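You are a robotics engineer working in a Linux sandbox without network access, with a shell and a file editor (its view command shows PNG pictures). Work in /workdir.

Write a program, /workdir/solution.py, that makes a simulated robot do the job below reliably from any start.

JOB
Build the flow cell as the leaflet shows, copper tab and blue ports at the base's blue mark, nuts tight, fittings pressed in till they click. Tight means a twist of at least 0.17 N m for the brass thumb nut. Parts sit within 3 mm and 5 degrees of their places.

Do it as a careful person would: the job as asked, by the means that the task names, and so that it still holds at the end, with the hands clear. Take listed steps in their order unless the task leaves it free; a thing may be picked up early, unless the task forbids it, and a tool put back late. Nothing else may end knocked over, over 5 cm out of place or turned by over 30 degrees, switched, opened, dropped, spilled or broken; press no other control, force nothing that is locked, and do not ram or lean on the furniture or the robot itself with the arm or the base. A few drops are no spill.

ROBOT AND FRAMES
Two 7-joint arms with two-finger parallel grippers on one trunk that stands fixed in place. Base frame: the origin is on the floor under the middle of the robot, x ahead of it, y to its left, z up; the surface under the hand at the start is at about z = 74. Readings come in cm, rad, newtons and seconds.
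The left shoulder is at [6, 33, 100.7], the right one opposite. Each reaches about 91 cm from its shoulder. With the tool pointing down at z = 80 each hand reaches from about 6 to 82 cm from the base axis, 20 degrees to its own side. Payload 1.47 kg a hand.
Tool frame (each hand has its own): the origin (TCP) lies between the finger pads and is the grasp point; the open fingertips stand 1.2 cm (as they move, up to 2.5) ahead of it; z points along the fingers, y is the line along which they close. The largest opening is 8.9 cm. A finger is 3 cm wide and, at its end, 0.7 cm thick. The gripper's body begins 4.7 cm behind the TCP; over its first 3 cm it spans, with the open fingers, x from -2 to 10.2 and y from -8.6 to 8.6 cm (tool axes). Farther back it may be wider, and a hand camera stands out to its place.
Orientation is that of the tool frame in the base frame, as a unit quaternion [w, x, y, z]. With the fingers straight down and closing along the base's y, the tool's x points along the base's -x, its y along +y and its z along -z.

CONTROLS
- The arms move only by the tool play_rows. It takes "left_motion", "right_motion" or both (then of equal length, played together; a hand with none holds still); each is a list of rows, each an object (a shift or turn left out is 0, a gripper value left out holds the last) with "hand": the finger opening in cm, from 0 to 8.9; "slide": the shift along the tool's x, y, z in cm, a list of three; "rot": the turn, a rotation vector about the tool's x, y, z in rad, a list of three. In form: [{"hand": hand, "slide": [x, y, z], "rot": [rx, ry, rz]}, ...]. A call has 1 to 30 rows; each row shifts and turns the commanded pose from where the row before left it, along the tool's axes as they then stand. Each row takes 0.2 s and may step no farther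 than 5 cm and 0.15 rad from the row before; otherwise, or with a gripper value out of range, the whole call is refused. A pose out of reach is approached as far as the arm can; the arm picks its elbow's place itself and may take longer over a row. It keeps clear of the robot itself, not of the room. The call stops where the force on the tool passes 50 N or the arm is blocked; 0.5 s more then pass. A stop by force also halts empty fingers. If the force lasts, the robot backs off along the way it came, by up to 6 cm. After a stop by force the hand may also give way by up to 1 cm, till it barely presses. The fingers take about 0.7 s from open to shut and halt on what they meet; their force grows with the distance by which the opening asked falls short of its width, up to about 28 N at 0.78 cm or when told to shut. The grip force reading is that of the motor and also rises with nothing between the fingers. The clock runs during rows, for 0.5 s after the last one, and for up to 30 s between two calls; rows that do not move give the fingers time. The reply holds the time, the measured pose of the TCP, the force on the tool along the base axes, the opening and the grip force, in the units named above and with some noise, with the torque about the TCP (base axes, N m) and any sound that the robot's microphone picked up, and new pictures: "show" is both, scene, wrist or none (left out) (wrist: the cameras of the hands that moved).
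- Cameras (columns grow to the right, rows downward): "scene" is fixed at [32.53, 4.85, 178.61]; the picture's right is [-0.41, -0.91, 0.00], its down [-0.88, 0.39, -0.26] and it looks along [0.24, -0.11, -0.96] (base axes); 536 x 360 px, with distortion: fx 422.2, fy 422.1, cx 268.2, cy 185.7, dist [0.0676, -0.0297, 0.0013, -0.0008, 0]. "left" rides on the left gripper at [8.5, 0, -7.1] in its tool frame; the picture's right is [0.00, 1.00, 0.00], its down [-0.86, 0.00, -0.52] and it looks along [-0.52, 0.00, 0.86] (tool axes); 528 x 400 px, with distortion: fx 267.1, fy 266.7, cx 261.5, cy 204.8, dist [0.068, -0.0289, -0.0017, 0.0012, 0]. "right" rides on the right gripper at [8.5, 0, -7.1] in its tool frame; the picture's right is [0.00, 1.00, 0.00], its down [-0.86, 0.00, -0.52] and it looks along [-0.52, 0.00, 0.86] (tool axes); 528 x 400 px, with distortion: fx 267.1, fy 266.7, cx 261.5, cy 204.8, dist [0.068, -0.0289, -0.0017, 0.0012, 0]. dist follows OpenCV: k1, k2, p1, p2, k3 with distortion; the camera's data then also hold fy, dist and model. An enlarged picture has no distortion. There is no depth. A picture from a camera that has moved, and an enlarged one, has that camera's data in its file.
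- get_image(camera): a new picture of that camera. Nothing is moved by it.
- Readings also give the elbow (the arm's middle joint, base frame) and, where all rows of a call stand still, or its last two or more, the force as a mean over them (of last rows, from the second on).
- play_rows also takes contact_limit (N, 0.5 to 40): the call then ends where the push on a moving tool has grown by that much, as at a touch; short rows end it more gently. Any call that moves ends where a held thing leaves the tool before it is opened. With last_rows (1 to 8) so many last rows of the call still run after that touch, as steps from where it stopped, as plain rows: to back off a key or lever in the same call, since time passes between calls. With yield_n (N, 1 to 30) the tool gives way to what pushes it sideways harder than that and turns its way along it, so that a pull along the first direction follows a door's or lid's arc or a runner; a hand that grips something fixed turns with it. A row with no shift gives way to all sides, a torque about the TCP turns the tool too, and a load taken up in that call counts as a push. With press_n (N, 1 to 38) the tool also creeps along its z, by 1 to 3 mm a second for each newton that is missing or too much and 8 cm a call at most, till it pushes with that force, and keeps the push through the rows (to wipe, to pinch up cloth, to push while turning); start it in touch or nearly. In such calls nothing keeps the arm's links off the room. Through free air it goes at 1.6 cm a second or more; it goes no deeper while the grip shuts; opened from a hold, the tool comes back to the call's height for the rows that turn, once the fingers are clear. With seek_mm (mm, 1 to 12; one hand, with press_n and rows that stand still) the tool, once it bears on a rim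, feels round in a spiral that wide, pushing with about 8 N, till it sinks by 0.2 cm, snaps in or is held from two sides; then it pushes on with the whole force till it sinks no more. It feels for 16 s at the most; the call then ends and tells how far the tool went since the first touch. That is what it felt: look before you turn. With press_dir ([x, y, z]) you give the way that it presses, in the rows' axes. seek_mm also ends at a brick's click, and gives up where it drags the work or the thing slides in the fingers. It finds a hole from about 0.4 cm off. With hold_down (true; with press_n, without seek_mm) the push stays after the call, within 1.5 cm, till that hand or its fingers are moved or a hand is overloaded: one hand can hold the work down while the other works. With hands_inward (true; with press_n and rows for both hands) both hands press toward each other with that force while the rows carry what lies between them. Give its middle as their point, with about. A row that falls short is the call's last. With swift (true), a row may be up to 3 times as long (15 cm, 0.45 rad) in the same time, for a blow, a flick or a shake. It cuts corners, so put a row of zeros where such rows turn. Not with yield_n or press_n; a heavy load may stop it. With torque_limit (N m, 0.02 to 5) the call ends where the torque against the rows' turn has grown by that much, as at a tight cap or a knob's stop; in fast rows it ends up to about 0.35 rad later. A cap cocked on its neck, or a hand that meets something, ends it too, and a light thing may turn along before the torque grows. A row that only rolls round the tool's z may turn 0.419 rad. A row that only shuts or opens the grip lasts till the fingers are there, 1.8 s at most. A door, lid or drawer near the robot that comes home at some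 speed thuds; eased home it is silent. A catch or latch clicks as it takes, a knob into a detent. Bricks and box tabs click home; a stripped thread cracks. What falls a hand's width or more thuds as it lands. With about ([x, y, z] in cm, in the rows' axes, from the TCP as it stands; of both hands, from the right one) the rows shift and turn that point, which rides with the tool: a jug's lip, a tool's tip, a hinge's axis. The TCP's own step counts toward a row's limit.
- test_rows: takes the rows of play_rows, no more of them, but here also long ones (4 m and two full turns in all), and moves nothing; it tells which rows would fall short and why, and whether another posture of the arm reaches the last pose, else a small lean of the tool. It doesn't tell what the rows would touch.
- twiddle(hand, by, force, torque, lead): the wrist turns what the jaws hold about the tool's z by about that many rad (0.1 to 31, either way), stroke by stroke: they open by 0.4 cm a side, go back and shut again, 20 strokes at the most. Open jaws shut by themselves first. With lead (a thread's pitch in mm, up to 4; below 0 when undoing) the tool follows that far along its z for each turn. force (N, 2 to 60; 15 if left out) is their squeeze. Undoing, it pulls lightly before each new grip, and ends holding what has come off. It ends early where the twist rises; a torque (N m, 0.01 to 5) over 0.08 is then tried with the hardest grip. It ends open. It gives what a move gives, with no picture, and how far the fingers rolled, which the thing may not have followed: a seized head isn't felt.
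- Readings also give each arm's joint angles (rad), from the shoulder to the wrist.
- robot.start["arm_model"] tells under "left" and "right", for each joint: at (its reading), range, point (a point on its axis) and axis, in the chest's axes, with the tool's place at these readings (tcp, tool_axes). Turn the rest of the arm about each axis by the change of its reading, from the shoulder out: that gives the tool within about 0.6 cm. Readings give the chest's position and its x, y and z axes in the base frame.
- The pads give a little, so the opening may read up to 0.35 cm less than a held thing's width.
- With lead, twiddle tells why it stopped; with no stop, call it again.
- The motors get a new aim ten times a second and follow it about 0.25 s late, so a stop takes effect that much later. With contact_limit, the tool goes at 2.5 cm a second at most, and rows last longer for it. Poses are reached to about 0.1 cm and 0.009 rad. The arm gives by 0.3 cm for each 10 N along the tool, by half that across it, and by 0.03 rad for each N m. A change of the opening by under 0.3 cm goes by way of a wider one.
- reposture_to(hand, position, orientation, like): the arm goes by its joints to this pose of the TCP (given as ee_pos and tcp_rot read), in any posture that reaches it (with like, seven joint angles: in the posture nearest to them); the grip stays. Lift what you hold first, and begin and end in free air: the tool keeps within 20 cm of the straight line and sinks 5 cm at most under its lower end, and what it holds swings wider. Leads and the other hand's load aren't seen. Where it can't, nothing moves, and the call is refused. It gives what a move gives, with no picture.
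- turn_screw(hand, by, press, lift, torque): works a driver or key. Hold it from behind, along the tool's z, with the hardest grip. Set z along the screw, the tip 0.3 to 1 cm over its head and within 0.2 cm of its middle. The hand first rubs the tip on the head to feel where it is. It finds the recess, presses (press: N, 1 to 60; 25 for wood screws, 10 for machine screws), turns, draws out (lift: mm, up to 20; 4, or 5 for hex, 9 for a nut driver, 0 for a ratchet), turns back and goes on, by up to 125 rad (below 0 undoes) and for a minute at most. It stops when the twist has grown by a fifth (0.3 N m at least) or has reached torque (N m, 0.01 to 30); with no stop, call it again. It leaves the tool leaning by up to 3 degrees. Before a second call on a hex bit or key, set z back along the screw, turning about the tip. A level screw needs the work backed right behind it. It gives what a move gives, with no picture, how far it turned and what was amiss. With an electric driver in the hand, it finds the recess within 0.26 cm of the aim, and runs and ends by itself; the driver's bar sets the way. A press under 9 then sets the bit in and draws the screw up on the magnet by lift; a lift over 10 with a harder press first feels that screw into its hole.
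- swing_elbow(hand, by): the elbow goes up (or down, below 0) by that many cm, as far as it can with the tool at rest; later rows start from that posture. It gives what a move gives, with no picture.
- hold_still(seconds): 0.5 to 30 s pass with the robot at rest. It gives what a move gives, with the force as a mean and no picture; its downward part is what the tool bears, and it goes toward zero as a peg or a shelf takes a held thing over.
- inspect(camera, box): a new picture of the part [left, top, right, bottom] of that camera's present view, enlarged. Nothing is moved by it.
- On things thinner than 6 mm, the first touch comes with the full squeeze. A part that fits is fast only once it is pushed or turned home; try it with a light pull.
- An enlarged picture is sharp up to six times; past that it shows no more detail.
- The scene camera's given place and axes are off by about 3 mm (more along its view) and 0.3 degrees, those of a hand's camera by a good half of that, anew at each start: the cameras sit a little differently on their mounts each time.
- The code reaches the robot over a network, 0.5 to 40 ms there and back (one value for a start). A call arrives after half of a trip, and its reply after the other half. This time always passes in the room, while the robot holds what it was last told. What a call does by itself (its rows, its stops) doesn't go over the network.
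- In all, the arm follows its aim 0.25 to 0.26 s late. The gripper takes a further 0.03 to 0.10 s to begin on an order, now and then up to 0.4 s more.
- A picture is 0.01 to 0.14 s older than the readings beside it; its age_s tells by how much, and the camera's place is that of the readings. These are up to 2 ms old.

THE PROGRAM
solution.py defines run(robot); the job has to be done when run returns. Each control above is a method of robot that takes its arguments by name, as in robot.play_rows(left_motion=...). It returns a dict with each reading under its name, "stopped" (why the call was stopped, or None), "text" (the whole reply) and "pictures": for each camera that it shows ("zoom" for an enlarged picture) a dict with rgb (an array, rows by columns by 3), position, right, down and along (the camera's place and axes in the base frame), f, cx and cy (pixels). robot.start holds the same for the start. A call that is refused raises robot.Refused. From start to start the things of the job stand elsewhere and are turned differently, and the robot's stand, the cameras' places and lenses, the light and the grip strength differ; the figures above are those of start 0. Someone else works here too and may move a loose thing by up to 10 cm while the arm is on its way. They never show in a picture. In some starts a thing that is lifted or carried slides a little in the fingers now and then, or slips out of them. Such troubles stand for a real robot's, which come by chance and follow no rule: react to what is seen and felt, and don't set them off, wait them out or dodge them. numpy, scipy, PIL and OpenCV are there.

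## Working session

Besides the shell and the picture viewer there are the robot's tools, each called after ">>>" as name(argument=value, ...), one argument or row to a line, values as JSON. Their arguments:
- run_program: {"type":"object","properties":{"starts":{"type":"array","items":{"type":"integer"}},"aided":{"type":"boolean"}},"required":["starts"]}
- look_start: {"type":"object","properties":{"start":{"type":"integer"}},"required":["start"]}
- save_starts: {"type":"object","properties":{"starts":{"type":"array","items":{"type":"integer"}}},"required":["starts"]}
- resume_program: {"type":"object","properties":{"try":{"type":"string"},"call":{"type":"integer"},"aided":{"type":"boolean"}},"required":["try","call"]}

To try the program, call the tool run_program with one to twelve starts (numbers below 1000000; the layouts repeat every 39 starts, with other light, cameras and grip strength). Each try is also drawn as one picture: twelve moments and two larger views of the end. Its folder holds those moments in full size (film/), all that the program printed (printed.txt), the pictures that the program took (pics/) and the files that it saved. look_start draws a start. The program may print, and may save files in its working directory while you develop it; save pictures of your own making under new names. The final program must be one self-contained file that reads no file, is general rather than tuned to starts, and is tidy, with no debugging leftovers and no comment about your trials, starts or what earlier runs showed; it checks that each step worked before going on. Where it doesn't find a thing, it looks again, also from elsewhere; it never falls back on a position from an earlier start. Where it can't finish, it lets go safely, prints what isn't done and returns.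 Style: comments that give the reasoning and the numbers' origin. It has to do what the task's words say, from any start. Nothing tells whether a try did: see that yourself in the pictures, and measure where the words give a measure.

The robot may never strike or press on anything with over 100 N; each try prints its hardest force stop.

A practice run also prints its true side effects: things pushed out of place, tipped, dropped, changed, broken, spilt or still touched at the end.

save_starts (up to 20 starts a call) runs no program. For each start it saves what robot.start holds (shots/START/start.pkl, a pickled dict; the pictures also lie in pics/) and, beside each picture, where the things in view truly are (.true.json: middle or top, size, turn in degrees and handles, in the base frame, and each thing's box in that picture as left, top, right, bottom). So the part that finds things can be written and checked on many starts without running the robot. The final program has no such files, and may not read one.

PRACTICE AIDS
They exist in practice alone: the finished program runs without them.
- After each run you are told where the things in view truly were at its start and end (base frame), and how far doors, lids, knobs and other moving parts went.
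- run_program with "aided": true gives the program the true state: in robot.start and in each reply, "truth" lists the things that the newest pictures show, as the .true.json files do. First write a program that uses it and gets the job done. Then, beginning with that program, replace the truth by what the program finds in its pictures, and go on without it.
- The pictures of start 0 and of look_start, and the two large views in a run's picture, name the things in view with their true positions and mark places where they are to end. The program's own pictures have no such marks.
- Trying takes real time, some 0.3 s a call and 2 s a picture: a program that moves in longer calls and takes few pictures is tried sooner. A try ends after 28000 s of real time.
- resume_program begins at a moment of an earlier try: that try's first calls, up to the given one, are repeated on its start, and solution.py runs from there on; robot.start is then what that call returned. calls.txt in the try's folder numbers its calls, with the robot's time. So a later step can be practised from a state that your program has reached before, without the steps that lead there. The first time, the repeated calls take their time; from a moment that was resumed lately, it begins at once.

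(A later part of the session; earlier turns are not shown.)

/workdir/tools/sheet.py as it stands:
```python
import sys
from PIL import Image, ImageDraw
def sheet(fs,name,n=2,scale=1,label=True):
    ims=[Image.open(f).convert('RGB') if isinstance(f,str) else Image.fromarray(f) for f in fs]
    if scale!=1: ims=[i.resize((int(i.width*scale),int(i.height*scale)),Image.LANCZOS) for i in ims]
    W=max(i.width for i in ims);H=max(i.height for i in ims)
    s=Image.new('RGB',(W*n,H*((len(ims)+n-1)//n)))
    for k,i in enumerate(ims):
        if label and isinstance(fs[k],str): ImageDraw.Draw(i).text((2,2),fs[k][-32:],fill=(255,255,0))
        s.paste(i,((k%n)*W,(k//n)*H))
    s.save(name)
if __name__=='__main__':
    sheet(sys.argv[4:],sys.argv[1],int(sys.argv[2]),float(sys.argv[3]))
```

View /workdir/runs/004_start0/film.png

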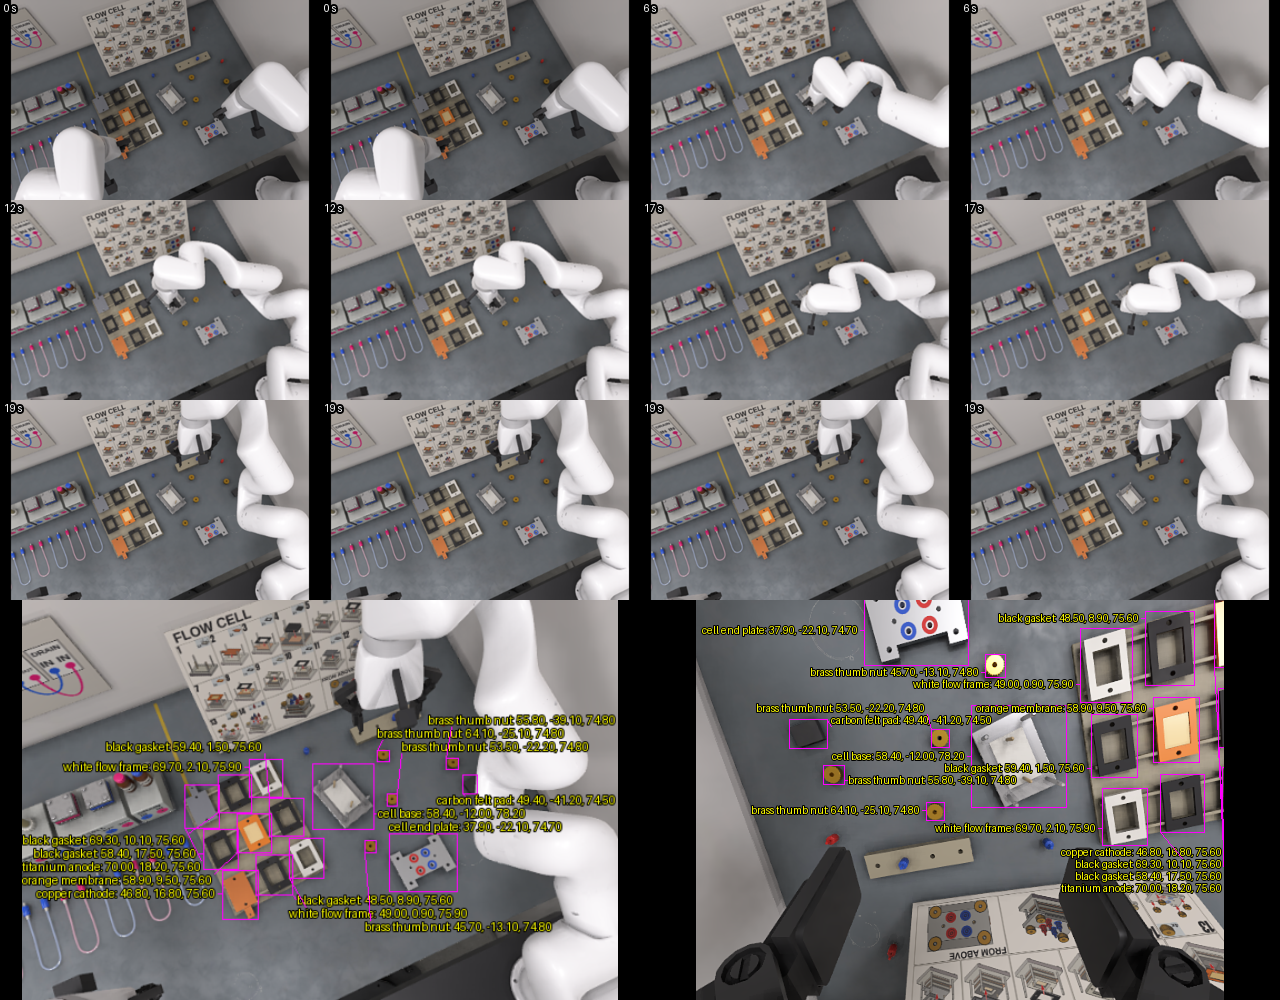

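View /workdir/pics/a.png

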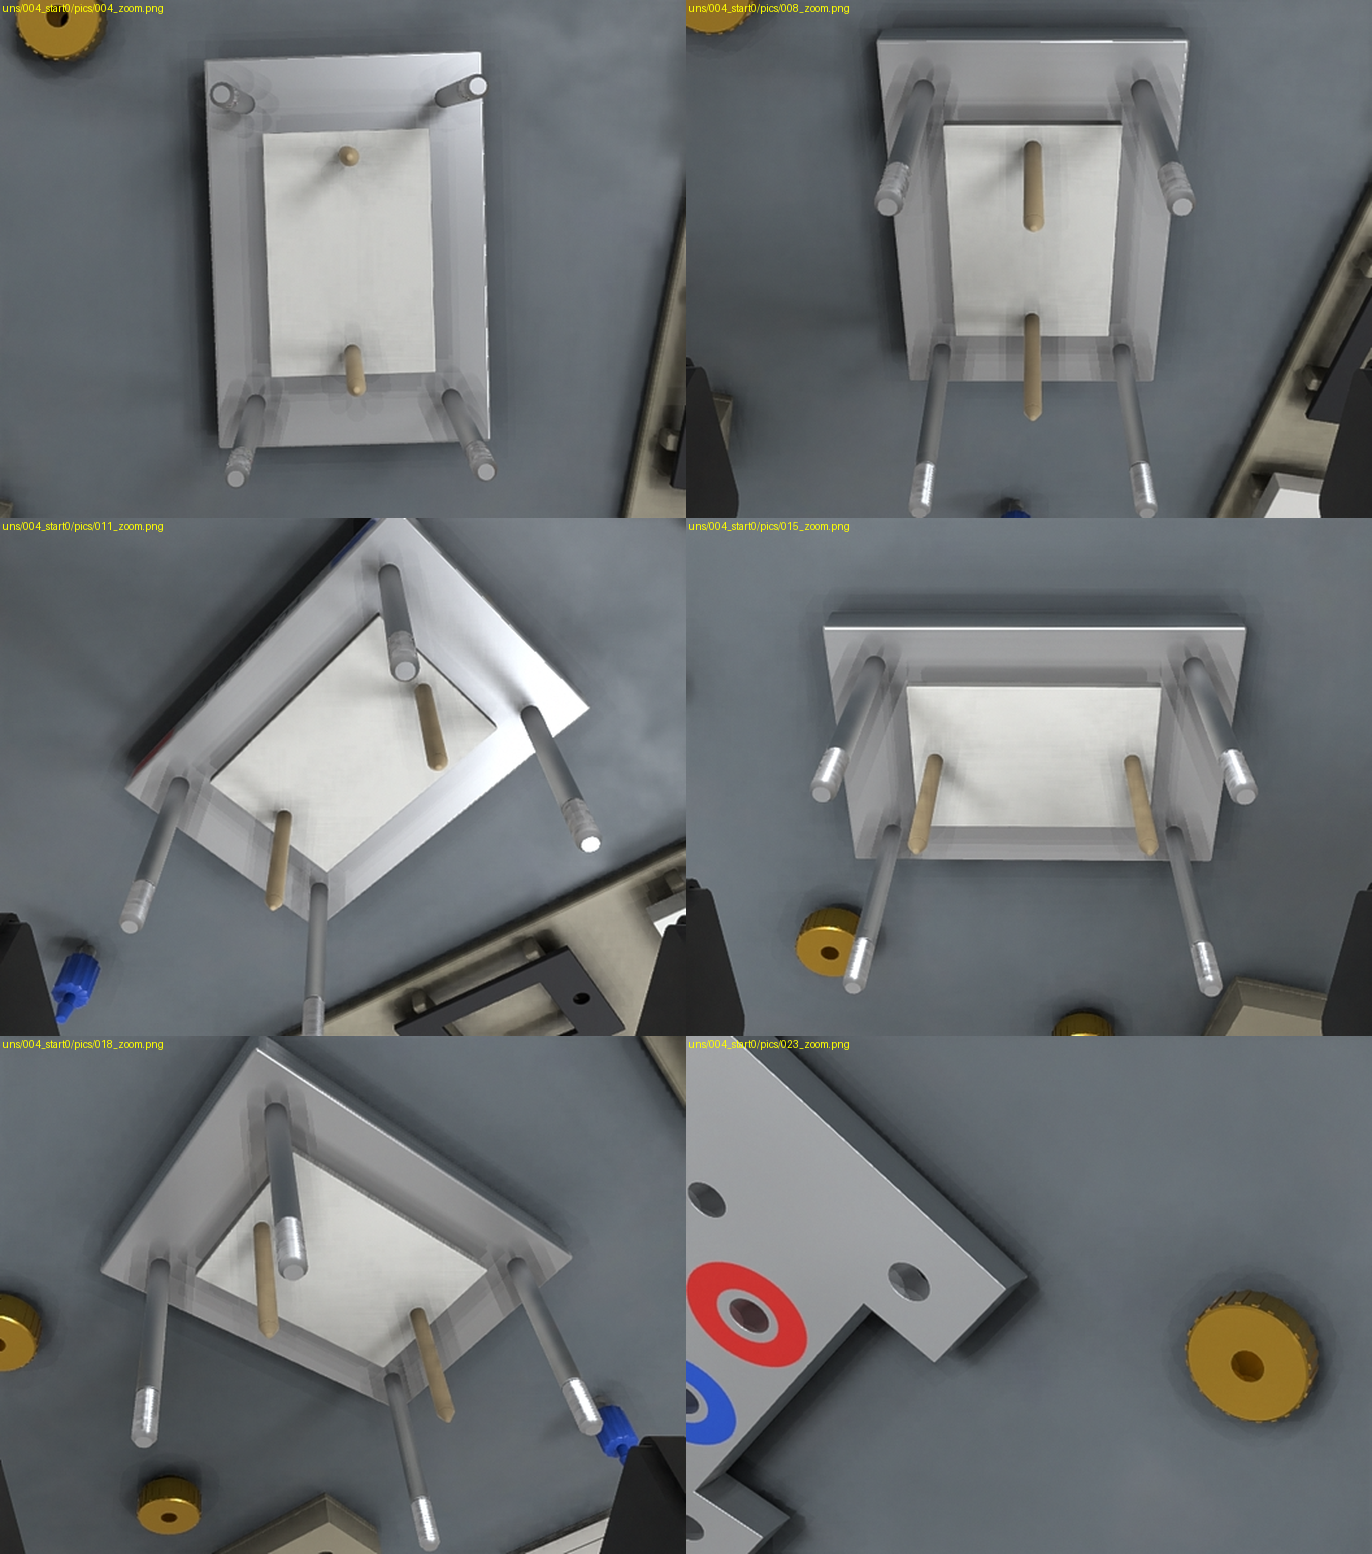

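```bash
cd /workdir; cat > dev/lib0.py <<'E'
import numpy as np, cv2, pickle, time
from scipy.spatial.transform import Rotation as Rot
np.set_printoptions(precision=3,suppress=True,linewidth=160)
def qmat(q):
    return Rot.from_quat([q[1],q[2],q[3],q[0]]).as_matrix()
def matq(R):
    x,y,z,w=Rot.from_matrix(R).as_quat(); return [float(w),float(x),float(y),float(z)]
def rv2m(v): return cv2.Rodrigues(np.asarray(v,float))[0]
def m2rv(R): return Rot.from_matrix(R).as_rotvec()
def Rz(a): return rv2m([0,0,a])
DOWN=np.diag([-1.,1,-1])
def down(yaw=0,pitch=0):
    return Rz(yaw)@DOWN@rv2m([0,pitch,0])
CAM_PITCH=np.arctan2(0.5168,0.8561)
class Kin:
    def __init__(s,start,h):
        m=start['arm_model'][h]
        C=np.array(start['chest axes']).T; o=np.array(start['chest position'])
        s.q0=np.array(m['at']); s.lim=np.array(m['range'])
        s.pt=np.array(m['point'])@C.T+o; s.ax=np.array(m['axis'])@C.T
        s.ax/=np.linalg.norm(s.ax,axis=1)[:,None]
        s.p0=C@m['tcp']+o; s.R0=C@np.array(m['tool_axes']).T
        s.side=1 if h=='left' else -1
    def fk(s,q):
        R=np.eye(3);t=np.zeros(3);P=[];A=[]
        for i in range(7):
            P.append(R@s.pt[i]+t);A.append(R@s.ax[i])
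            Ri=rv2m(s.ax[i]*(q[i]-s.q0[i])); t=t+R@(s.pt[i]-Ri@s.pt[i]); R=R@Ri
        return R@s.p0+t,R@s.R0,np.array(P),np.array(A)
    def ik(s,p,R,q3=0.0):
        d=p-s.pt[0]; az=np.arctan2(d[1],d[0])
        q=np.array([-s.side*az,0.4,q3,1.5,0,1.2,0.])
        p1,R1,P,A=s.fk(q)
        e=R1.T@R; q[6]=np.arctan2(e[1,0]-e[0,1],e[0,0]+e[1,1])*np.sign(A[6]@R1[:,2])
        free=[0,1,3,4,5,6]
        for it in range(40):
            p1,R1,P,A=s.fk(q)
            e=np.r_[p-p1,30*m2rv(R@R1.T)]
            if np.linalg.norm(e)<0.01: break
            J=np.r_[np.cross(A,p1-P).T,30*A.T][:,free]
            dq=J.T@np.linalg.solve(J@J.T+2*np.eye(6),e)
            q[free]+=dq*min(1,0.4/np.abs(dq).max()); q[3]=max(q[3],0.42)
        q[6]=(q[6]+np.pi)%(2*np.pi)-np.pi
        return q,np.linalg.norm(e)
class Bot:
    def __init__(s,robot):
        s.r=robot; s.last=dict(robot.start); s.n=0; s.log=[]
        s.cmd={h:s.pose(h) for h in('left','right')}
        if 'arm_model' in robot.start: s.kin={h:Kin(robot.start,h) for h in('left','right')}
    def take(s,r):
        s.last.update({k:v for k,v in r.items() if k!='pictures'}); return r
    def pose(s,h):
        return np.array(s.last[h+'_ee_pos'],float),qmat(s.last[h+'_tcp_rot'])
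    def rows(s,p0,R0,p1,R1,step=4.0,turn=0.14,hand=None):
        rv=Rot.from_matrix(R0.T@R1).as_rotvec()
        n=max(1,int(np.ceil(np.linalg.norm(p1-p0)/step)),int(np.ceil(np.linalg.norm(rv)/turn)))
        out=[];R=R0
        for i in range(n):
            row={'slide':[float(v) for v in R.T@(p1-p0)/n],'rot':[float(v) for v in rv/n]}
            if hand is not None: row['hand']=hand
            out.append(row); R=R@Rot.from_rotvec(rv/n).as_matrix()
        return out
    def play(s,h,rows,**k):
        for i in range(0,len(rows),30):
            r=s.take(s.r.play_rows(**{h+'_motion':rows[i:i+30]},**k))
            if r['stopped']: print('STOP',r['stopped']); break
        s.extra(r)
        return r
    def extra(s,r):
        for l in r['text'].split('\n'):
            if not l.startswith(('t:','left_','right_','chest')): print('   |',l)
    def say(s,tag,h,p=None,R=None):
        p1,R1=s.pose(h)
        if p is None: p,R=s.cmd[h]
        print(tag,h,np.round(p,2),'err',np.round(p1-p,3),np.round(m2rv(R.T@R1),4),'q',s.last[h+'_joint angles'],'F',s.last[h+'_wrist_force'],'T',s.last[h+'_ft_torque'],'w',s.last[h+'_width'],s.last[h+'_grip_force'],'t',s.last['t'])
    def go(s,h,p,R=None,step=4.0,turn=0.14,hand=None,**k):
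        p0,R0=s.cmd[h]; p=np.array(p,float)
        if R is None: R=R0
        r=s.play(h,s.rows(p0,R0,p,R,step,turn,hand),**k)
        s.cmd[h]=(p,R) if not r['stopped'] and 'out of reach' not in r['text'] else s.pose(h)
        s.say('go',h,p,R)
        return r
    def jump(s,h,p,R,q3=0.0):
        p=np.array(p,float)
        q,e=s.kin[h].ik(p,R,q3); print('ik',q,round(e,2))
        r=s.take(s.r.reposture_to(hand=h,position=[float(v) for v in p],orientation=matq(R),like=[float(v) for v in np.clip(q,s.kin[h].lim[:,0],s.kin[h].lim[:,1])]))
        s.extra(r); s.cmd[h]=(p,R); s.say('jump',h); return r
    def grip(s,h,w,n=1):
        r=s.play(h,[{'hand':w}]*n); s.say('grip',h); return r
    def pic(s,h,name=None):
        r=s.r.get_image(camera=h); p=r['pictures'][h]; s.save(p,name,h); s.truth=r.get('truth'); return p
    def zoom(s,h,box,name=None):
        r=s.r.inspect(camera=h,box=[int(b) for b in box]); p=r['pictures']['zoom']; s.save(p,name,h); return p
    def save(s,p,name,h):
        if name:
            d=dict(p)
            if h!='scene': d['tcp']=s.pose(h); d['width']=s.last[h+'_width']
            pickle.dump(d,open(name+'.pkl','wb'))
    def cam(s,h):
        p,R=s.pose(h)
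        return dict(position=p+R@[8.5,0,-7.1],right=R[:,1],down=R@[-0.8561,0,-0.5168],along=R@[-0.5168,0,0.8561],f=267.1,cx=261.5,cy=204.8,dist=[0.068,-0.0289,-0.0017,0.0012,0])
    def zoom_at(s,h,X,half,name=None):
        pic=s.cam(h)
        u=project(pic,X); d=(np.asarray(X)-pic['position'])@pic['along']
        w=max(44,pic['f']*half/d); hh=w*400/528
        return s.zoom(h,[max(0,u[0]-w),max(0,u[1]-hh),min(528,u[0]+w),min(400,u[1]+hh)],name)
def project(p,X):
    d=np.asarray(X,float)-p['position']
    x=d@p['right']/(d@p['along']); y=d@p['down']/(d@p['along'])
    if 'dist' in p:
        k1,k2,p1,p2,k3=p['dist']; r2=x*x+y*y; g=1+k1*r2+k2*r2*r2+k3*r2**3
        x,y=x*g+2*p1*x*y+p2*(r2+2*x*x),y*g+p1*(r2+2*y*y)+2*p2*x*y
    return np.stack([p['cx']+p['f']*x,p['cy']+p.get('fy',p['f'])*y],-1)
def look_pose(X,dist,yaw,pitch):
    """tool pose whose camera looks at X"""
    R=down(yaw,pitch)
    along=R@np.array([-0.5168,0,0.8561])
    cam=np.asarray(X,float)-dist*along
    return cam-R@np.array([8.5,0,-7.1]),R
E
cat > /tmp/t.py <<'E'
exec(open('dev/lib0.py').read())
st=pickle.load(open('shots/0/start.pkl','rb'))
k=Kin(st,'right')
p,R,P,A=k.fk(np.array([0.18, 0.271, 0.223, 1.93, -0.073, 0.955, -2.965]));print(p,'meas 54.68 -13.28 89.2')
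p,R,P,A=k.fk(np.array([-0.475, 1.511, 1.857, 1.614, -1.492, 1.859, -0.674]));print(p,'meas 57.33 -8.11 89.27',P)
for q4 in np.arange(0,1,0.1):
    p,R,P,A=k.fk(np.array([0,0.5,0,q4,0,1,0]));print(round(q4,1),np.linalg.norm(P[5]-P[0]))
t=time.time()
for h in('right','left'):
  k=Kin(st,h)
  for x in (50,70,76,78,80):
    for yaw in (0,-1.5,3):
      print(h,x,yaw,*k.ik(np.array([x,33*k.side,77.]),down(yaw)))
print(time.time()-t)
for s in range(20):
    st=pickle.load(open(f'shots/{s}/start.pkl','rb'))
    m=st['arm_model']['right'];P=np.array(m['point']); print(s,np.linalg.norm(np.diff(P,axis=0),axis=1),np.array(m['tcp'])+st['chest position']-st['right_ee_pos'],st['right_ee_pos'],st['left_ee_pos'],st['right_tcp_rot'],st['pictures']['right']['cx'],st['pictures']['right']['dist'])
E
python /tmp/t.py
```

```text
[ 54.619 -13.221  89.129] meas 54.68 -13.28 89.2
[57.336 -8.073 89.32 ] meas 57.33 -8.11 89.27 [[  6.013 -33.008 100.69 ]
 [  6.013 -33.008 100.69 ]
 [ 32.029 -46.371 102.444]
 [ 34.254 -41.847 103.926]
 [ 54.439 -14.949 114.032]
 [ 54.439 -14.949 114.032]
 [ 57.42   -8.018 104.3  ]]
0.0 63.60048420873991
0.1 64.16078614031048
0.2 64.56185984491896
0.3 64.80268169190246
0.4 64.88263730054543
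0.5 64.80152273029731
0.6 64.55954487798881
0.7 64.15732107486514
0.8 63.59587789072352
0.9 62.87664916745963
right 50 0 [-0.     0.264  0.     2.36   0.     0.517 -3.141] 0.002955186703197015
right 50 -1.5 [-0.     0.264  0.     2.36   0.     0.517 -1.641] 0.002955186703224055
right 50 3 [-0.     0.264  0.     2.36   0.     0.517  0.142] 0.002955186703202501
right 70 0 [-0.     0.81   0.     1.439  0.     0.893 -3.141] 0.008038057721577499
right 70 -1.5 [-0.     0.81   0.     1.439  0.     0.893 -1.641] 0.008038057721556876
right 70 3 [-0.     0.81   0.     1.439  0.     0.893  0.142] 0.008038057721581013
right 76 0 [-0.     1.075  0.     0.958  0.     1.108 -3.141] 0.0055676383968899885
right 76 -1.5 [-0.     1.075  0.     0.958  0.     1.108 -1.641] 0.005567638396896945
right 76 3 [-0.     1.075  0.     0.958  0.     1.108  0.142] 0.0055676383968733
right 78 0 [-0.     1.244  0.     0.647  0.     1.25  -3.141] 0.004371790672470965
right 78 -1.5 [-0.     1.244  0.     0.647  0.     1.25  -1.641] 0.004371790672462118
right 78 3 [-0.     1.244  0.     0.647  0.     1.25   0.142] 0.004371790672445436
right 80 0 [-0.     1.434  0.     0.42   0.     1.391 -3.141] 7.202303709851212
right 80 -1.5 [-0.     1.434  0.     0.42   0.     1.391 -1.641] 7.20230370985211
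right 80 3 [-0.     1.434  0.     0.42   0.     1.391  0.142] 7.20230370985119
left 50 0 [ 0.     0.265  0.     2.359 -0.     0.518 -3.141] 0.002905449939935166
left 50 -1.5 [ 0.001  0.264  0.     2.36  -0.     0.518  1.642] 0.0029206197264196676
left 50 3 [ 0.     0.264  0.     2.36  -0.     0.518 -0.142] 0.002937980204940071
left 70 0 [ 0.     0.811  0.     1.437 -0.     0.894 -3.141] 0.008108352123133869
left 70 -1.5 [ 0.     0.81   0.     1.437 -0.     0.894  1.642] 0.008093595113314731
left 70 3 [ 0.     0.81   0.     1.438 -0.     0.894 -0.142] 0.008076828827679626
left 76 0 [ 0.     1.077  0.     0.955 -0.     1.11  -3.142] 0.005748678982675317
left 76 -1.5 [ 0.001  1.076  0.     0.955 -0.     1.11   1.642] 0.005702130389334636
left 76 3 [ 0.     1.076  0.     0.957 -0.     1.109 -0.142] 0.005649603281676544
left 78 0 [ 0.     1.248  0.     0.64  -0.     1.254 -3.142] 0.005012316596131957
left 78 -1.5 [ 0.001  1.247  0.     0.642 -0.     1.253  1.642] 0.004837861179264917
left 78 3 [ 0.     1.246  0.     0.644 -0.     1.252 -0.142] 0.0046473817182447925
left 80 0 [ 0.     1.435  0.     0.42  -0.     1.392 -3.142] 7.294185662751326
left 80 -1.5 [ 0.001  1.434  0.     0.42  -0.     1.392  1.642] 7.261662030683488
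left 80 3 [ 0.     1.434  0.     0.42  -0.     1.392 -0.142] 7.224544387338963
0.3940112590789795
0 [ 0.    29.3    5.255 35.115  0.    12.314] [-0.01 -0.02 -0.01] [39.83, -23.57, 105.57] [42.7, 17.85, 107.19] [0.0, 0.0, 1.0, 0.0] 261.5 [ 0.068 -0.029 -0.002  0.001  0.   ]
1 [ 0.    29.298  5.25  35.117  0.    12.323] [-0.02 -0.02  0.  ] [34.72, -18.11, 99.76] [45.21, 9.96, 99.66] [0.0, 0.0, 1.0, 0.0] 261.5 [ 0.068 -0.029 -0.002  0.001  0.   ]
2 [ 0.    29.302  5.25  35.117  0.    12.322] [-0.01 -0.02  0.02] [40.86, -21.73, 105.02] [36.61, 13.86, 109.37] [0.0, 0.0, 1.0, 0.0] 261.5 [ 0.068 -0.029 -0.002  0.001  0.   ]
3 [ 0.    29.295  5.251 35.111  0.    12.33 ] [ 0.01 -0.01 -0.01] [39.15, -24.65, 104.98] [44.77, 11.68, 98.88] [0.0, 0.0, 1.0, 0.0] 261.5 [ 0.068 -0.029 -0.002  0.001  0.   ]
4 [ 0.    29.298  5.253 35.115  0.    12.325] [ 0.01 -0.01  0.01] [39.09, -24.77, 105.22] [44.49, 12.72, 104.26] [0.0, 0.0, 1.0, 0.0] 261.5 [ 0.068 -0.029 -0.002  0.001  0.   ]
5 [ 0.    29.297  5.254 35.11   0.    12.326] [-0.02 -0.03  0.  ] [42.54, -18.23, 102.54] [37.06, 12.63, 107.35] [0.0, 0.0, 1.0, 0.0] 261.5 [ 0.068 -0.029 -0.002  0.001  0.   ]
6 [ 0.    29.301  5.248 35.122  0.    12.323] [ 0.    0.   -0.01] [46.75, -20.31, 100.21] [43.98, 14.41, 102.91] [0.0, 0.0, 1.0, 0.0] 261.5 [ 0.068 -0.029 -0.002  0.001  0.   ]
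7 [ 0.    29.297  5.25  35.123  0.    12.32 ] [-0.03  0.01 -0.02] [40.86, -21.78, 102.77] [36.58, 13.98, 109.18] [0.0, 0.0, 1.0, 0.0] 261.5 [ 0.068 -0.029 -0.002  0.001  0.   ]
8 [ 0.    29.302  5.251 35.117  0.    12.32 ] [-0.   -0.01  0.  ] [45.84, -21.61, 100.8] [44.6, 12.31, 102.15] [0.0, 0.0, 1.0, 0.0] 261.5 [ 0.068 -0.029 -0.002  0.001  0.   ]
9 [ 0.    29.3    5.247 35.116  0.    12.321] [-0.03  0.    0.  ] [40.2, -22.93, 99.98] [37.05, 12.67, 109.24] [0.0, 0.0, 1.0, 0.0] 261.5 [ 0.068 -0.029 -0.002  0.001  0.   ]
10 [ 0.    29.302  5.242 35.117  0.    12.322] [ 0.01  0.   -0.03] [41.11, -21.23, 104.89] [43.36, 16.21, 103.83] [0.0, 0.0, 1.0, 0.0] 261.5 [ 0.068 -0.029 -0.002  0.001  0.   ]
11 [ 0.    29.298  5.257 35.115  0.    12.317] [-0.03  0.02 -0.03] [44.88, -25.81, 101.74] [44.4, 12.97, 101.25] [0.0, 0.0, 1.0, 0.0] 261.5 [ 0.068 -0.029 -0.002  0.001  0.   ]
12 [ 0.    29.297  5.247 35.126  0.    12.318] [ 0.    0.   -0.03] [45.21, -32.51, 101.14] [38.74, 5.63, 106.99] [0.0, 0.0, 1.0, 0.0] 261.5 [ 0.068 -0.029 -0.002  0.001  0.   ]
13 [ 0.    29.304  5.247 35.118  0.    12.321] [-0.01 -0.02  0.  ] [44.5, -26.16, 99.98] [37.12, 12.46, 108.06] [0.0, 0.0, 1.0, 0.0] 261.5 [ 0.068 -0.029 -0.002  0.001  0.   ]
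14 [ 0.    29.3    5.249 35.111  0.    12.327] [ 0.   -0.01 -0.01] [54.31, -22.14, 99.55] [42.87, 17.44, 101.87] [0.0, 0.0, 1.0, 0.0] 261.5 [ 0.068 -0.029 -0.002  0.001  0.   ]
15 [ 0.    29.303  5.243 35.122  0.    12.32 ] [-0.02 -0.02  0.  ] [42.76, -17.7, 100.16] [42.83, 17.49, 107.22] [0.0, 0.0, 1.0, 0.0] 261.5 [ 0.068 -0.029 -0.002  0.001  0.   ]
16 [ 0.    29.297  5.25  35.12   0.    12.316] [-0.04 -0.02 -0.03] [42.77, -37.71, 109.43] [38.64, 6.4, 108.47] [0.001, -0.001, 1.0, 0.0] 261.5 [ 0.068 -0.029 -0.002  0.001  0.   ]
17 [ 0.    29.297  5.253 35.115  0.    12.322] [-0.01 -0.04 -0.  ] [48.07, -23.24, 99.01] [36.63, 13.86, 107.87] [0.0, 0.0, 1.0, 0.0] 261.5 [ 0.068 -0.029 -0.002  0.001  0.   ]
18 [ 0.    29.304  5.252 35.111  0.    12.328] [-0.01  0.01  0.01] [44.65, -29.31, 101.3] [45.18, 10.01, 98.86] [0.0, 0.0, 1.0, 0.0] 261.5 [ 0.068 -0.029 -0.002  0.001  0.   ]
19 [ 0.    29.3    5.255 35.11   0.    12.329] [0.   0.02 0.  ] [41.51, -20.48, 102.04] [44.51, 12.73, 104.91] [0.0, 0.0, 1.0, 0.0] 261.5 [ 0.068 -0.029 -0.002  0.001  0.   ]
```

```bash
cd /workdir; cat > dev/e2.py <<'E'
def run(robot):
    b=Bot(robot); t0=time.time()
    h='right'; D=np.radians
    b.go('left',[35,35,105])
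    B=np.array([58.4,-12,76.])
    y=D(15)
    def look(h,X,dist,yaw,pitch,half,name,full=False):
        p,R=look_pose(X,dist,yaw,pitch)
        p0,R0=b.cmd[h]
        try:
            if p0[2]<95: b.go(h,[p0[0],p0[1],95])
            b.jump(h,[p[0],p[1],max(p[2],95)],R)
        except robot.Refused as e:
            print('refused',e); return
        b.go(h,p,R); b.play(h,[{}]*3); b.say('still',h)
        if full: b.pic(h,name+'f')
        b.zoom_at(h,X,half,name)
    for k,(yaw,pitch,dist) in enumerate([(y-D(30),0,26),(y-D(90),0,26),(y-D(180),0,26),(y+D(90),0,26),(y+D(90),-0.3,28)]):
        look(h,B+[0,0,2],dist,yaw,pitch,10,f'base{k}')
    b.zoom_at(h,B+[1,-4,-1],7,'label')
    E=np.array([37.9,-22.1,75.4])
    for k,(yaw,pitch,dist) in enumerate([(D(-30),0,20),(D(-120),0,20),(D(-210),0,20),(D(-300),0,20),(D(-90),0.5,20)]):
        look(h,E,dist,yaw,pitch,8,f'end{k}')
    # small steps
    for d in (0.02,0.02,0.02,0.05,0.05,-0.05,-0.05,-0.1):
        b.go(h,b.cmd[h][0]+[d,0,0])
    F=np.array([72.5,-27,76.])
    for k,(yaw,pitch,dist) in enumerate([(D(-20),0,24),(D(-60),-0.2,24)]):
        look(h,F,dist,yaw,pitch,9,f'hold{k}',True)
    F=np.array([74,-9,75.])
    look(h,F,24,D(-10),-0.1,5,'fit',True)
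    C=np.array([47.5,13,75.8])
    for k,(yaw,pitch,dist) in enumerate([(D(0),0,20),(D(-90),0,20),(D(-90),-0.5,22)]):
        look(h,C,dist,yaw,pitch,9,f'rack{k}',True)
    print('real',time.time()-t0)
E
cat dev/lib0.py dev/e2.py > solution.py
```

```text
(no output)
```

>>> run_program(
  starts=[0],
)

```text
start 0: the program ran to its end; ended at 90 s after 91 calls; force stops 0; side effects: none; picture: runs/005_start0/film.png
truly, at the start (base frame, cm): cell base middle [58.4, -12.0, 78.2], turned 15.0 degrees; copper cathode middle [46.8, 16.8, 75.6], turned -177.0 degrees; black gasket middle [48.5, 8.9, 75.6], turned -177.0 degrees; white flow frame middle [69.7, 2.1, 75.9], turned 3.0 degrees; black gasket middle [59.4, 1.5, 75.6], turned 3.0 degrees; orange membrane middle [58.9, 9.5, 75.6], turned 3.0 degrees; black gasket middle [69.3, 10.1, 75.6], turned 3.0 degrees; white flow frame middle [49.0, 0.9, 75.9], turned -177.0 degrees; black gasket middle [58.4, 17.5, 75.6], turned 3.0 degrees; titanium anode middle [70.0, 18.2, 75.6], turned 3.0 degrees; carbon felt pad middle [49.4, -41.2, 74.5], turned -83.0 degrees; cell end plate middle [37.9, -22.1, 74.7], turned 92.0 degrees; brass thumb nut middle [45.7, -13.1, 74.8], turned 9.0 degrees; brass thumb nut middle [53.5, -22.2, 74.8], turned 69.0 degrees; brass thumb nut middle [64.1, -25.1, 74.8], turned 36.0 degrees; brass thumb nut middle [55.8, -39.1, 74.8], turned 66.0 degrees
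truly, at the end (base frame, cm): cell base middle [58.4, -12.0, 78.2], turned 15.0 degrees; copper cathode middle [46.8, 16.8, 75.6], turned -177.0 degrees; black gasket middle [48.5, 8.9, 75.6], turned -177.0 degrees; white flow frame middle [69.7, 2.1, 75.9], turned 3.0 degrees; black gasket middle [59.4, 1.5, 75.6], turned 3.0 degrees; orange membrane middle [58.9, 9.5, 75.6], turned 3.0 degrees; black gasket middle [69.3, 10.1, 75.6], turned 3.0 degrees; white flow frame middle [49.0, 0.9, 75.9], turned -177.0 degrees; black gasket middle [58.4, 17.5, 75.6], turned 3.0 degrees; titanium anode middle [70.0, 18.2, 75.6], turned 3.0 degrees; carbon felt pad middle [49.4, -41.2, 74.5], turned -83.0 degrees; cell end plate middle [37.9, -22.1, 74.7], turned 92.0 degrees; brass thumb nut middle [45.7, -13.1, 74.8], turned 9.0 degrees; brass thumb nut middle [53.5, -22.2, 74.8], turned 69.0 degrees; brass thumb nut middle [64.1, -25.1, 74.8], turned 36.0 degrees; brass thumb nut middle [55.8, -39.1, 74.8], turned 66.0 degrees
.4, -0.3] T [-0.05, 0.0, 0.03] w 8.91 0.0 t 78.5
   | right joints allow a turn about the tool's z of: [5.934, -0.524]
go right [68.85 -8.09 95.  ] err [ 0.147  0.122 -0.08 ] [-0.003  0.002  0.002] q [0.367, 0.71, 0.045, 1.101, -0.086, 1.25, -2.541] F [0.3, 0.3, -0.1] T [-0.02, 0.0, -0.01] w 8.91 0.0 t 79.4
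ik [ 0.859  0.485  0.     1.436  0.     1.22  -2.282] 0.0
jump right [45.66 13.   95.  ] err [-0.034 -0.05   0.   ] [ 0.    -0.004  0.004] q [0.876, 0.482, -0.021, 1.443, 0.007, 1.216, -2.283] F [0.2, 0.7, 0.8] T [-0.01, 0.0, 0.01] w 8.91 0.0 t 80.7
   | right joints allow a turn about the tool's z of: [5.76, -0.873]
go right [45.66 13.   85.82] err [0.106 0.15  0.018] [0.    0.    0.004] q [0.859, 0.572, 0.002, 1.567, 0.0, 1.0, -2.278] F [0.1, 0.1, -0.2] T [0.02, -0.01, -0.01] w 8.91 0.0 t 81.8
   | right joints allow a turn about the tool's z of: [5.76, -0.873]
still right [45.66 13.   85.82] err [ 0.066  0.11  -0.062] [0.    0.    0.004] q [0.859, 0.572, 0.002, 1.571, 0.0, 0.998, -2.278] F [-0.1, 0.8, -0.3] T [-0.03, 0.01, 0.01] w 8.91 0.0 t 83.0
   | right joints allow a turn about the tool's z of: [5.76, -0.873]
go right [45.66 13.   95.  ] err [-0.044 -0.24  -0.03 ] [-0.002  0.     0.006] q [0.878, 0.476, -0.026, 1.45, 0.014, 1.215, -2.288] F [-0.1, -0.1, -0.1] T [-0.02, -0.03, 0.0] w 8.91 0.1 t 84.1
ik [ 0.856  0.591  0.     1.271  0.     1.279 -0.714] 0.0
jump right [47.5  14.84 95.  ] err [-0.03   0.004 -0.07 ] [ 0.001 -0.001 -0.001] q [0.876, 0.593, -0.03, 1.269, 0.017, 1.281, -0.726] F [-0.3, 0.0, 0.2] T [0.03, -0.02, 0.07] w 8.91 0.0 t 86.6
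   | right joints allow a turn about the tool's z of: [4.189, -2.618]
go right [47.5  14.84 85.82] err [ 0.09  -0.136 -0.062] [ 0.001 -0.001 -0.003] q [0.866, 0.661, -0.016, 1.424, 0.01, 1.059, -0.728] F [-0.2, -0.5, 0.1] T [-0.01, 0.01, 0.01] w 8.91 0.1 t 87.9
   | right joints allow a turn about the tool's z of: [4.189, -2.618]
still right [47.5  14.84 85.82] err [ 0.11  -0.136  0.028] [ 0.001 -0.001 -0.003] q [0.866, 0.66, -0.016, 1.424, 0.012, 1.058, -0.728] F [-0.3, 0.3, -0.2] T [0.02, 0.02, -0.02] w 8.91 0.1 t 89.0
   | right joints allow a turn about the tool's z of: [4.014, -2.443]
go right [47.5  14.84 95.  ] err [ 0.    -0.206 -0.02 ] [ 0.001 -0.001 -0.003] q [0.857, 0.586, -0.005, 1.278, 0.002, 1.279, -0.721] F [0.2, 0.0, -0.9] T [-0.01, -0.02, 0.02] w 8.91 0.0 t 90.2
ik [ 0.989  0.574  0.     1.422 -3.302 -0.862  2.674] 32.42
refused it found no way there; nothing moved
real 73.60939860343933
```

```bash
cd /workdir; grep -v "allow a turn" runs/005_start0/printed.txt | cut -c1-190 | grep -v "^ik" | sed -n 1,70p | cut -c1-150; cat > tools/pk.py <<'E'
import sys,pickle
sys.path.insert(0,'tools')
from sheet import sheet
sheet([pickle.load(open(f,'rb'))['rgb'] for f in sys.argv[4:]],sys.argv[1],int(sys.argv[2]),float(sys.argv[3]))
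E
R=runs/005_start0; python tools/pk.py pics/a.png 3 1 $R/base?.pkl $R/label.pkl $R/end?.pkl;  python tools/pk.py pics/b.png 3 1 $R/hold?.pkl $R/fit.pkl $R/rack?.pkl $R/fitf.pkl
```

```text
go left [ 35.  35. 105.] err [ 0.05  0.02 -0.07] [ 0.002  0.    -0.002] q [0.508, -0.724, -0.408, 2.363, -0.267, 1.463, -2.916] F [-1.1, -0.6, 0.7] T 
jump right [ 53.63 -10.72  95.  ] err [-0.001  0.062 -0.04 ] [-0.002  0.004  0.003] q [0.45, 0.201, -0.014, 1.843, 0.005, 1.1, -2.443] F [0.7, 0.5, -0
go right [ 53.63 -10.72  93.16] err [-0.131  0.002  0.051] [-0.002  0.002  0.003] q [0.449, 0.213, -0.012, 1.88, 0.005, 1.051, -2.443] F [-0.5, -0.4, 
still right [ 53.63 -10.72  93.16] err [-0.151  0.002  0.041] [-0.002  0.002  0.003] q [0.449, 0.213, -0.012, 1.88, 0.005, 1.049, -2.443] F [-1.2, 0.6
go right [ 53.63 -10.72  95.  ] err [-0.131 -0.078  0.   ] [-0.002  0.004  0.003] q [0.445, 0.195, -0.01, 1.85, 0.005, 1.098, -2.443] F [0.9, 0.2, 0.8
jump right [57.12 -7.23 95.  ] err [-0.012  0.031  0.03 ] [-0.001 -0.002 -0.002] q [0.48, 0.356, -0.014, 1.628, 0.003, 1.157, -1.368] F [0.6, -0.1, -0
go right [57.12 -7.23 93.16] err [-0.092 -0.099  0.121] [ 0.    -0.003 -0.002] q [0.478, 0.365, -0.012, 1.665, 0.003, 1.112, -1.372] F [-0.3, 0.8, 0.4
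still right [57.12 -7.23 93.16] err [-0.082 -0.099  0.131] [-0.001 -0.002 -0.002] q [0.478, 0.365, -0.012, 1.665, 0.003, 1.11, -1.372] F [-1.3, -0.3, 
go right [57.12 -7.23 95.  ] err [ 0.018 -0.059 -0.01 ] [ 0.    -0.003 -0.002] q [0.475, 0.356, -0.01, 1.628, 0.002, 1.157, -1.372] F [0.9, 0.0, 0.1] 
jump right [ 63.17 -10.72  95.  ] err [0.031 0.002 0.   ] [ 0.001 -0.004 -0.001] q [0.38, 0.515, -0.012, 1.389, 0.007, 1.241, 0.106] F [0.8, 0.7, 0.0]
go right [ 63.17 -10.72  93.16] err [-0.009 -0.158  0.011] [ 0.001 -0.004 -0.001] q [0.379, 0.52, -0.012, 1.435, 0.007, 1.19, 0.103] F [0.4, 0.8, 0.8]
still right [ 63.17 -10.72  93.16] err [-0.039 -0.158 -0.039] [ 0.001 -0.004 -0.001] q [0.379, 0.52, -0.012, 1.436, 0.007, 1.189, 0.103] F [-0.7, 0.1,
go right [ 63.17 -10.72  95.  ] err [-0.029  0.052 -0.12 ] [-0.     0.002 -0.001] q [0.38, 0.508, -0.01, 1.405, 0.005, 1.227, 0.106] F [0.3, 0.0, -0.1
jump right [ 59.68 -16.77  95.  ] err [-0.078 -0.021 -0.01 ] [ 0.    -0.003  0.001] q [0.325, 0.314, -0.037, 1.688, 0.014, 1.14, 1.593] F [0.0, -0.2, 
go right [ 59.68 -16.77  93.16] err [-0.108  0.139  0.161] [ 0.    -0.003 -0.002] q [0.326, 0.328, -0.035, 1.717, 0.014, 1.096, 1.593] F [-0.8, 0.4, -
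still right [ 59.68 -16.77  93.16] err [-0.108  0.139  0.151] [ 0.    -0.003 -0.002] q [0.326, 0.328, -0.035, 1.717, 0.014, 1.096, 1.593] F [0.7, 0.7,
go right [ 59.68 -16.77  95.  ] err [-0.218 -0.151  0.08 ] [ 0.    -0.003 -0.002] q [0.325, 0.309, -0.037, 1.693, 0.014, 1.14, 1.59] F [-0.7, -0.5, 0.
jump right [ 61.17 -22.33  95.  ] err [0.043 0.055 0.02 ] [ 0.002  0.003 -0.001] q [0.108, 0.36, -0.035, 1.634, 0.326, 1.222, 1.262] F [-0.5, 0.3, 0.3
go right [ 61.17 -22.33  92.35] err [-0.007  0.025  0.117] [ 0.002  0.003 -0.001] q [0.108, 0.379, -0.031, 1.679, 0.335, 1.159, 1.241] F [0.3, 0.4, 1.
still right [ 61.17 -22.33  92.35] err [-0.007 -0.025  0.077] [-0.001  0.002  0.002] q [0.108, 0.38, -0.033, 1.679, 0.333, 1.159, 1.243] F [-0.2, 0.4,
go right [ 61.17 -22.33  95.  ] err [-0.277  0.035 -0.16 ] [0.001 0.004 0.002] q [0.11, 0.351, -0.035, 1.653, 0.326, 1.213, 1.26] F [0.8, -0.2, 0.2] T
jump right [ 36.31 -21.18  95.  ] err [ 0.03  -0.008  0.02 ] [0.001 0.002 0.   ] q [0.375, -0.478, -0.003, 2.545, 0.0, 1.077, -2.246] F [0.1, -0.7, -0
go right [ 36.31 -21.18  85.42] err [-0.09  -0.198  0.038] [0.001 0.004 0.002] q [0.379, -0.312, -0.014, 2.712, -0.003, 0.745, -2.248] F [-0.3, 0.2, -
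still right [ 36.31 -21.18  85.42] err [-0.13  -0.188  0.008] [0.001 0.002 0.002] q [0.379, -0.314, -0.014, 2.716, -0.003, 0.742, -2.248] F [0.1, 0.8,
go right [ 36.31 -21.18  95.  ] err [ 0.14  -0.178  0.17 ] [-0.002  0.001  0.002] q [0.384, -0.48, -0.019, 2.541, -0.007, 1.08, -2.246] F [-0.2, 0.5, 
jump right [ 38.82 -20.51  95.  ] err [ 0.012  0.04  -0.05 ] [ 0.001 -0.002  0.004] q [0.367, -0.38, -0.002, 2.47, 0.0, 1.056, -0.679] F [-0.2, -0.2, 
go right [ 38.82 -20.51  85.42] err [-0.288  0.1   -0.112] [ 0.004 -0.003  0.002] q [0.367, -0.216, 0.002, 2.632, 0.002, 0.731, -0.679] F [0.5, -1.0, 
still right [ 38.82 -20.51  85.42] err [-0.308  0.09  -0.102] [ 0.003 -0.001  0.002] q [0.367, -0.22, 0.002, 2.634, 0.002, 0.73, -0.679] F [-0.8, -0.1
go right [ 38.82 -20.51  95.  ] err [-0.288 -0.1   -0.02 ] [-0.001  0.002  0.002] q [0.361, -0.394, 0.0, 2.48, 0.002, 1.054, -0.682] F [-1.8, 0.3, 0.0
jump right [ 39.49 -23.02  95.  ] err [ 0.01  -0.002 -0.05 ] [ 0.004 -0.001  0.002] q [0.267, -0.391, 0.019, 2.477, 0.014, 1.054, 0.803] F [-0.3, -0.1
go right [ 39.49 -23.02  85.42] err [ 0.04   0.028 -0.092] [-0.002 -0.001 -0.002] q [0.26, -0.215, 0.031, 2.628, 0.009, 0.731, 0.806] F [0.4, 0.4, 0.7
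still right [ 39.49 -23.02  85.42] err [ 0.01   0.018 -0.052] [-0.002  0.001 -0.002] q [0.26, -0.218, 0.031, 2.632, 0.009, 0.73, 0.806] F [-0.3, 0.4, 
go right [ 39.49 -23.02  95.  ] err [ 0.05  -0.052  0.1  ] [0.001 0.004 0.   ] q [0.297, -0.393, -0.007, 2.475, -0.005, 1.056, 0.815] F [0.6, 0.0, -0.
jump right [ 36.98 -23.69  95.  ] err [-0.002 -0.03   0.   ] [ 0.004  0.002 -0.003] q [0.255, -0.489, 0.035, 2.552, 0.014, 1.077, 2.37] F [0.2, -0.4, 
go right [ 36.98 -23.69  85.42] err [0.028 0.01  0.168] [ 0.003  0.004 -0.004] q [0.241, -0.316, 0.056, 2.712, 0.019, 0.747, 2.368] F [-0.3, 0.5, -0.1
still right [ 36.98 -23.69  85.42] err [0.008 0.    0.158] [ 0.004  0.002 -0.004] q [0.241, -0.319, 0.054, 2.716, 0.019, 0.744, 2.368] F [0.8, 0.9, 0.
go right [ 36.98 -23.69  95.  ] err [ 0.028 -0.07   0.02 ] [-0.003  0.001  0.002] q [0.255, -0.489, 0.03, 2.55, 0.017, 1.079, 2.37] F [-0.4, -0.8, 0.3
jump right [ 37.9  -25.29  95.  ] err [-0.04   0.064 -0.04 ] [-0.002 -0.004  0.001] q [-0.054, -0.466, -0.014, 2.59, 0.548, 1.119, -1.904] F [0.0, -0.
go right [ 37.9  -25.29  85.08] err [ 0.08  -0.046  0.235] [ 0.004  0.005 -0.   ] q [0.003, -0.25, -0.035, 2.704, 0.693, 0.838, -2.114] F [0.5, 0.6, 0
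still right [ 37.9  -25.29  85.08] err [ 0.06  -0.046  0.215] [-0.     0.003  0.001] q [0.003, -0.251, -0.033, 2.707, 0.695, 0.834, -2.112] F [-0.7, 0
go right [ 37.92 -25.29  85.08] err [ 0.15  -0.076  0.105] [-0.     0.003  0.001] q [0.003, -0.244, -0.035, 2.704, 0.696, 0.833, -2.115] F [0.3, -0.2,
go right [ 37.94 -25.29  85.08] err [ 0.03  -0.056  0.115] [-0.     0.003  0.001] q [0.005, -0.25, -0.033, 2.707, 0.696, 0.833, -2.115] F [0.2, 0.2, 0
go right [ 37.96 -25.29  85.08] err [ 0.02  -0.066  0.115] [-0.     0.003  0.001] q [0.005, -0.248, -0.033, 2.707, 0.696, 0.833, -2.115] F [0.0, 0.2, 
go right [ 38.01 -25.29  85.08] err [ 0.07  -0.076  0.125] [-0.     0.003  0.001] q [0.003, -0.246, -0.035, 2.704, 0.696, 0.833, -2.115] F [0.3, 0.1, 
go right [ 38.06 -25.29  85.08] err [ 0.02  -0.076  0.125] [-0.     0.003  0.001] q [0.005, -0.246, -0.035, 2.704, 0.696, 0.833, -2.115] F [0.2, 0.6, 
go right [ 38.01 -25.29  85.08] err [ 0.07  -0.066  0.125] [-0.     0.003  0.001] q [0.005, -0.246, -0.035, 2.704, 0.696, 0.833, -2.115] F [-0.6, 0.4,
go right [ 37.96 -25.29  85.08] err [ 0.02  -0.056  0.125] [-0.     0.003  0.001] q [0.005, -0.25, -0.033, 2.707, 0.696, 0.833, -2.115] F [0.2, -0.5, 
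go right [ 37.86 -25.29  85.08] err [-0.06  -0.016  0.025] [-0.     0.003  0.001] q [0.005, -0.251, -0.033, 2.712, 0.698, 0.829, -2.117] F [0.4, -0.3,
go right [ 37.86 -25.29  95.  ] err [-0.06  -0.086 -0.16 ] [-0.001  0.     0.003] q [-0.07, -0.466, -0.007, 2.594, 0.557, 1.122, -1.918] F [-0.8, -0.4
jump right [ 68.83 -25.67  95.  ] err [ 0.018  0.055 -0.06 ] [ 0.005  0.003 -0.001] q [0.072, 0.595, 0.066, 1.269, -0.042, 1.285, -2.655] F [0.4, 0.3,
go right [ 68.83 -25.67  89.45] err [-0.222  0.165  0.304] [0.002 0.002 0.001] q [0.098, 0.614, 0.03, 1.386, -0.021, 1.145, -2.662] F [0.8, 0.5, 1.7] 
still right [ 68.83 -25.67  89.45] err [-0.172  0.125  0.234] [0.002 0.002 0.001] q [0.098, 0.616, 0.03, 1.384, -0.021, 1.145, -2.663] F [0.0, -0.2, -
go right [ 68.83 -25.67  95.  ] err [-0.112  0.205 -0.21 ] [0.003 0.004 0.001] q [0.094, 0.588, 0.038, 1.281, -0.024, 1.278, -2.66] F [1.6, 0.9, 0.0] 
jump right [ 69.25 -21.37  95.  ] err [ 0.038 -0.026  0.04 ] [0.002 0.003 0.003] q [0.234, 0.579, 0.016, 1.311, -0.215, 1.208, -1.772] F [-0.3, -1.2, 
go right [ 69.25 -21.37  88.4 ] err [-0.162  0.074  0.057] [0.004 0.003 0.001] q [0.23, 0.621, 0.017, 1.433, -0.232, 1.047, -1.735] F [0.3, -1.3, -0.5
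still right [ 69.25 -21.37  88.4 ] err [-0.172  0.074  0.087] [0.002 0.002 0.001] q [0.23, 0.62, 0.017, 1.435, -0.232, 1.047, -1.737] F [-0.1, -0.1, -
go right [ 69.25 -21.37  95.  ] err [-0.342  0.074 -0.02 ] [0.002 0.003 0.   ] q [0.227, 0.565, 0.03, 1.335, -0.22, 1.199, -1.766] F [0.5, -0.2, -0.2]
jump right [68.85 -8.09 95.  ] err [-0.003  0.022  0.04 ] [-0.001  0.002 -0.002] q [0.38, 0.7, 0.024, 1.114, -0.072, 1.246, -2.55] F [0.5, -0.6, 0.3] 
go right [68.85 -8.09 87.99] err [ 0.077  0.102 -0.02 ] [-0.     0.004  0.002] q [0.372, 0.742, 0.033, 1.246, -0.084, 1.073, -2.532] F [-0.5, -0.6, 0.
still right [68.85 -8.09 87.99] err [0.077 0.092 0.03 ] [-0.003  0.002  0.002] q [0.372, 0.742, 0.033, 1.246, -0.084, 1.073, -2.532] F [0.1, 0.4, -0.3
go right [68.85 -8.09 95.  ] err [ 0.147  0.122 -0.08 ] [-0.003  0.002  0.002] q [0.367, 0.71, 0.045, 1.101, -0.086, 1.25, -2.541] F [0.3, 0.3, -0.1] 
jump right [45.66 13.   95.  ] err [-0.034 -0.05   0.   ] [ 0.    -0.004  0.004] q [0.876, 0.482, -0.021, 1.443, 0.007, 1.216, -2.283] F [0.2, 0.7, 0.
go right [45.66 13.   85.82] err [0.106 0.15  0.018] [0.    0.    0.004] q [0.859, 0.572, 0.002, 1.567, 0.0, 1.0, -2.278] F [0.1, 0.1, -0.2] T [0.02, 
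still right [45.66 13.   85.82] err [ 0.066  0.11  -0.062] [0.    0.    0.004] q [0.859, 0.572, 0.002, 1.571, 0.0, 0.998, -2.278] F [-0.1, 0.8, -0.3] 
go right [45.66 13.   95.  ] err [-0.044 -0.24  -0.03 ] [-0.002  0.     0.006] q [0.878, 0.476, -0.026, 1.45, 0.014, 1.215, -2.288] F [-0.1, -0.1, -0.
jump right [47.5  14.84 95.  ] err [-0.03   0.004 -0.07 ] [ 0.001 -0.001 -0.001] q [0.876, 0.593, -0.03, 1.269, 0.017, 1.281, -0.726] F [-0.3, 0.0, 0.
go right [47.5  14.84 85.82] err [ 0.09  -0.136 -0.062] [ 0.001 -0.001 -0.003] q [0.866, 0.661, -0.016, 1.424, 0.01, 1.059, -0.728] F [-0.2, -0.5, 0.1
still right [47.5  14.84 85.82] err [ 0.11  -0.136  0.028] [ 0.001 -0.001 -0.003] q [0.866, 0.66, -0.016, 1.424, 0.012, 1.058, -0.728] F [-0.3, 0.3, -
go right [47.5  14.84 95.  ] err [ 0.    -0.206 -0.02 ] [ 0.001 -0.001 -0.003] q [0.857, 0.586, -0.005, 1.278, 0.002, 1.279, -0.721] F [0.2, 0.0, -0.9
refused it found no way there; nothing moved
```

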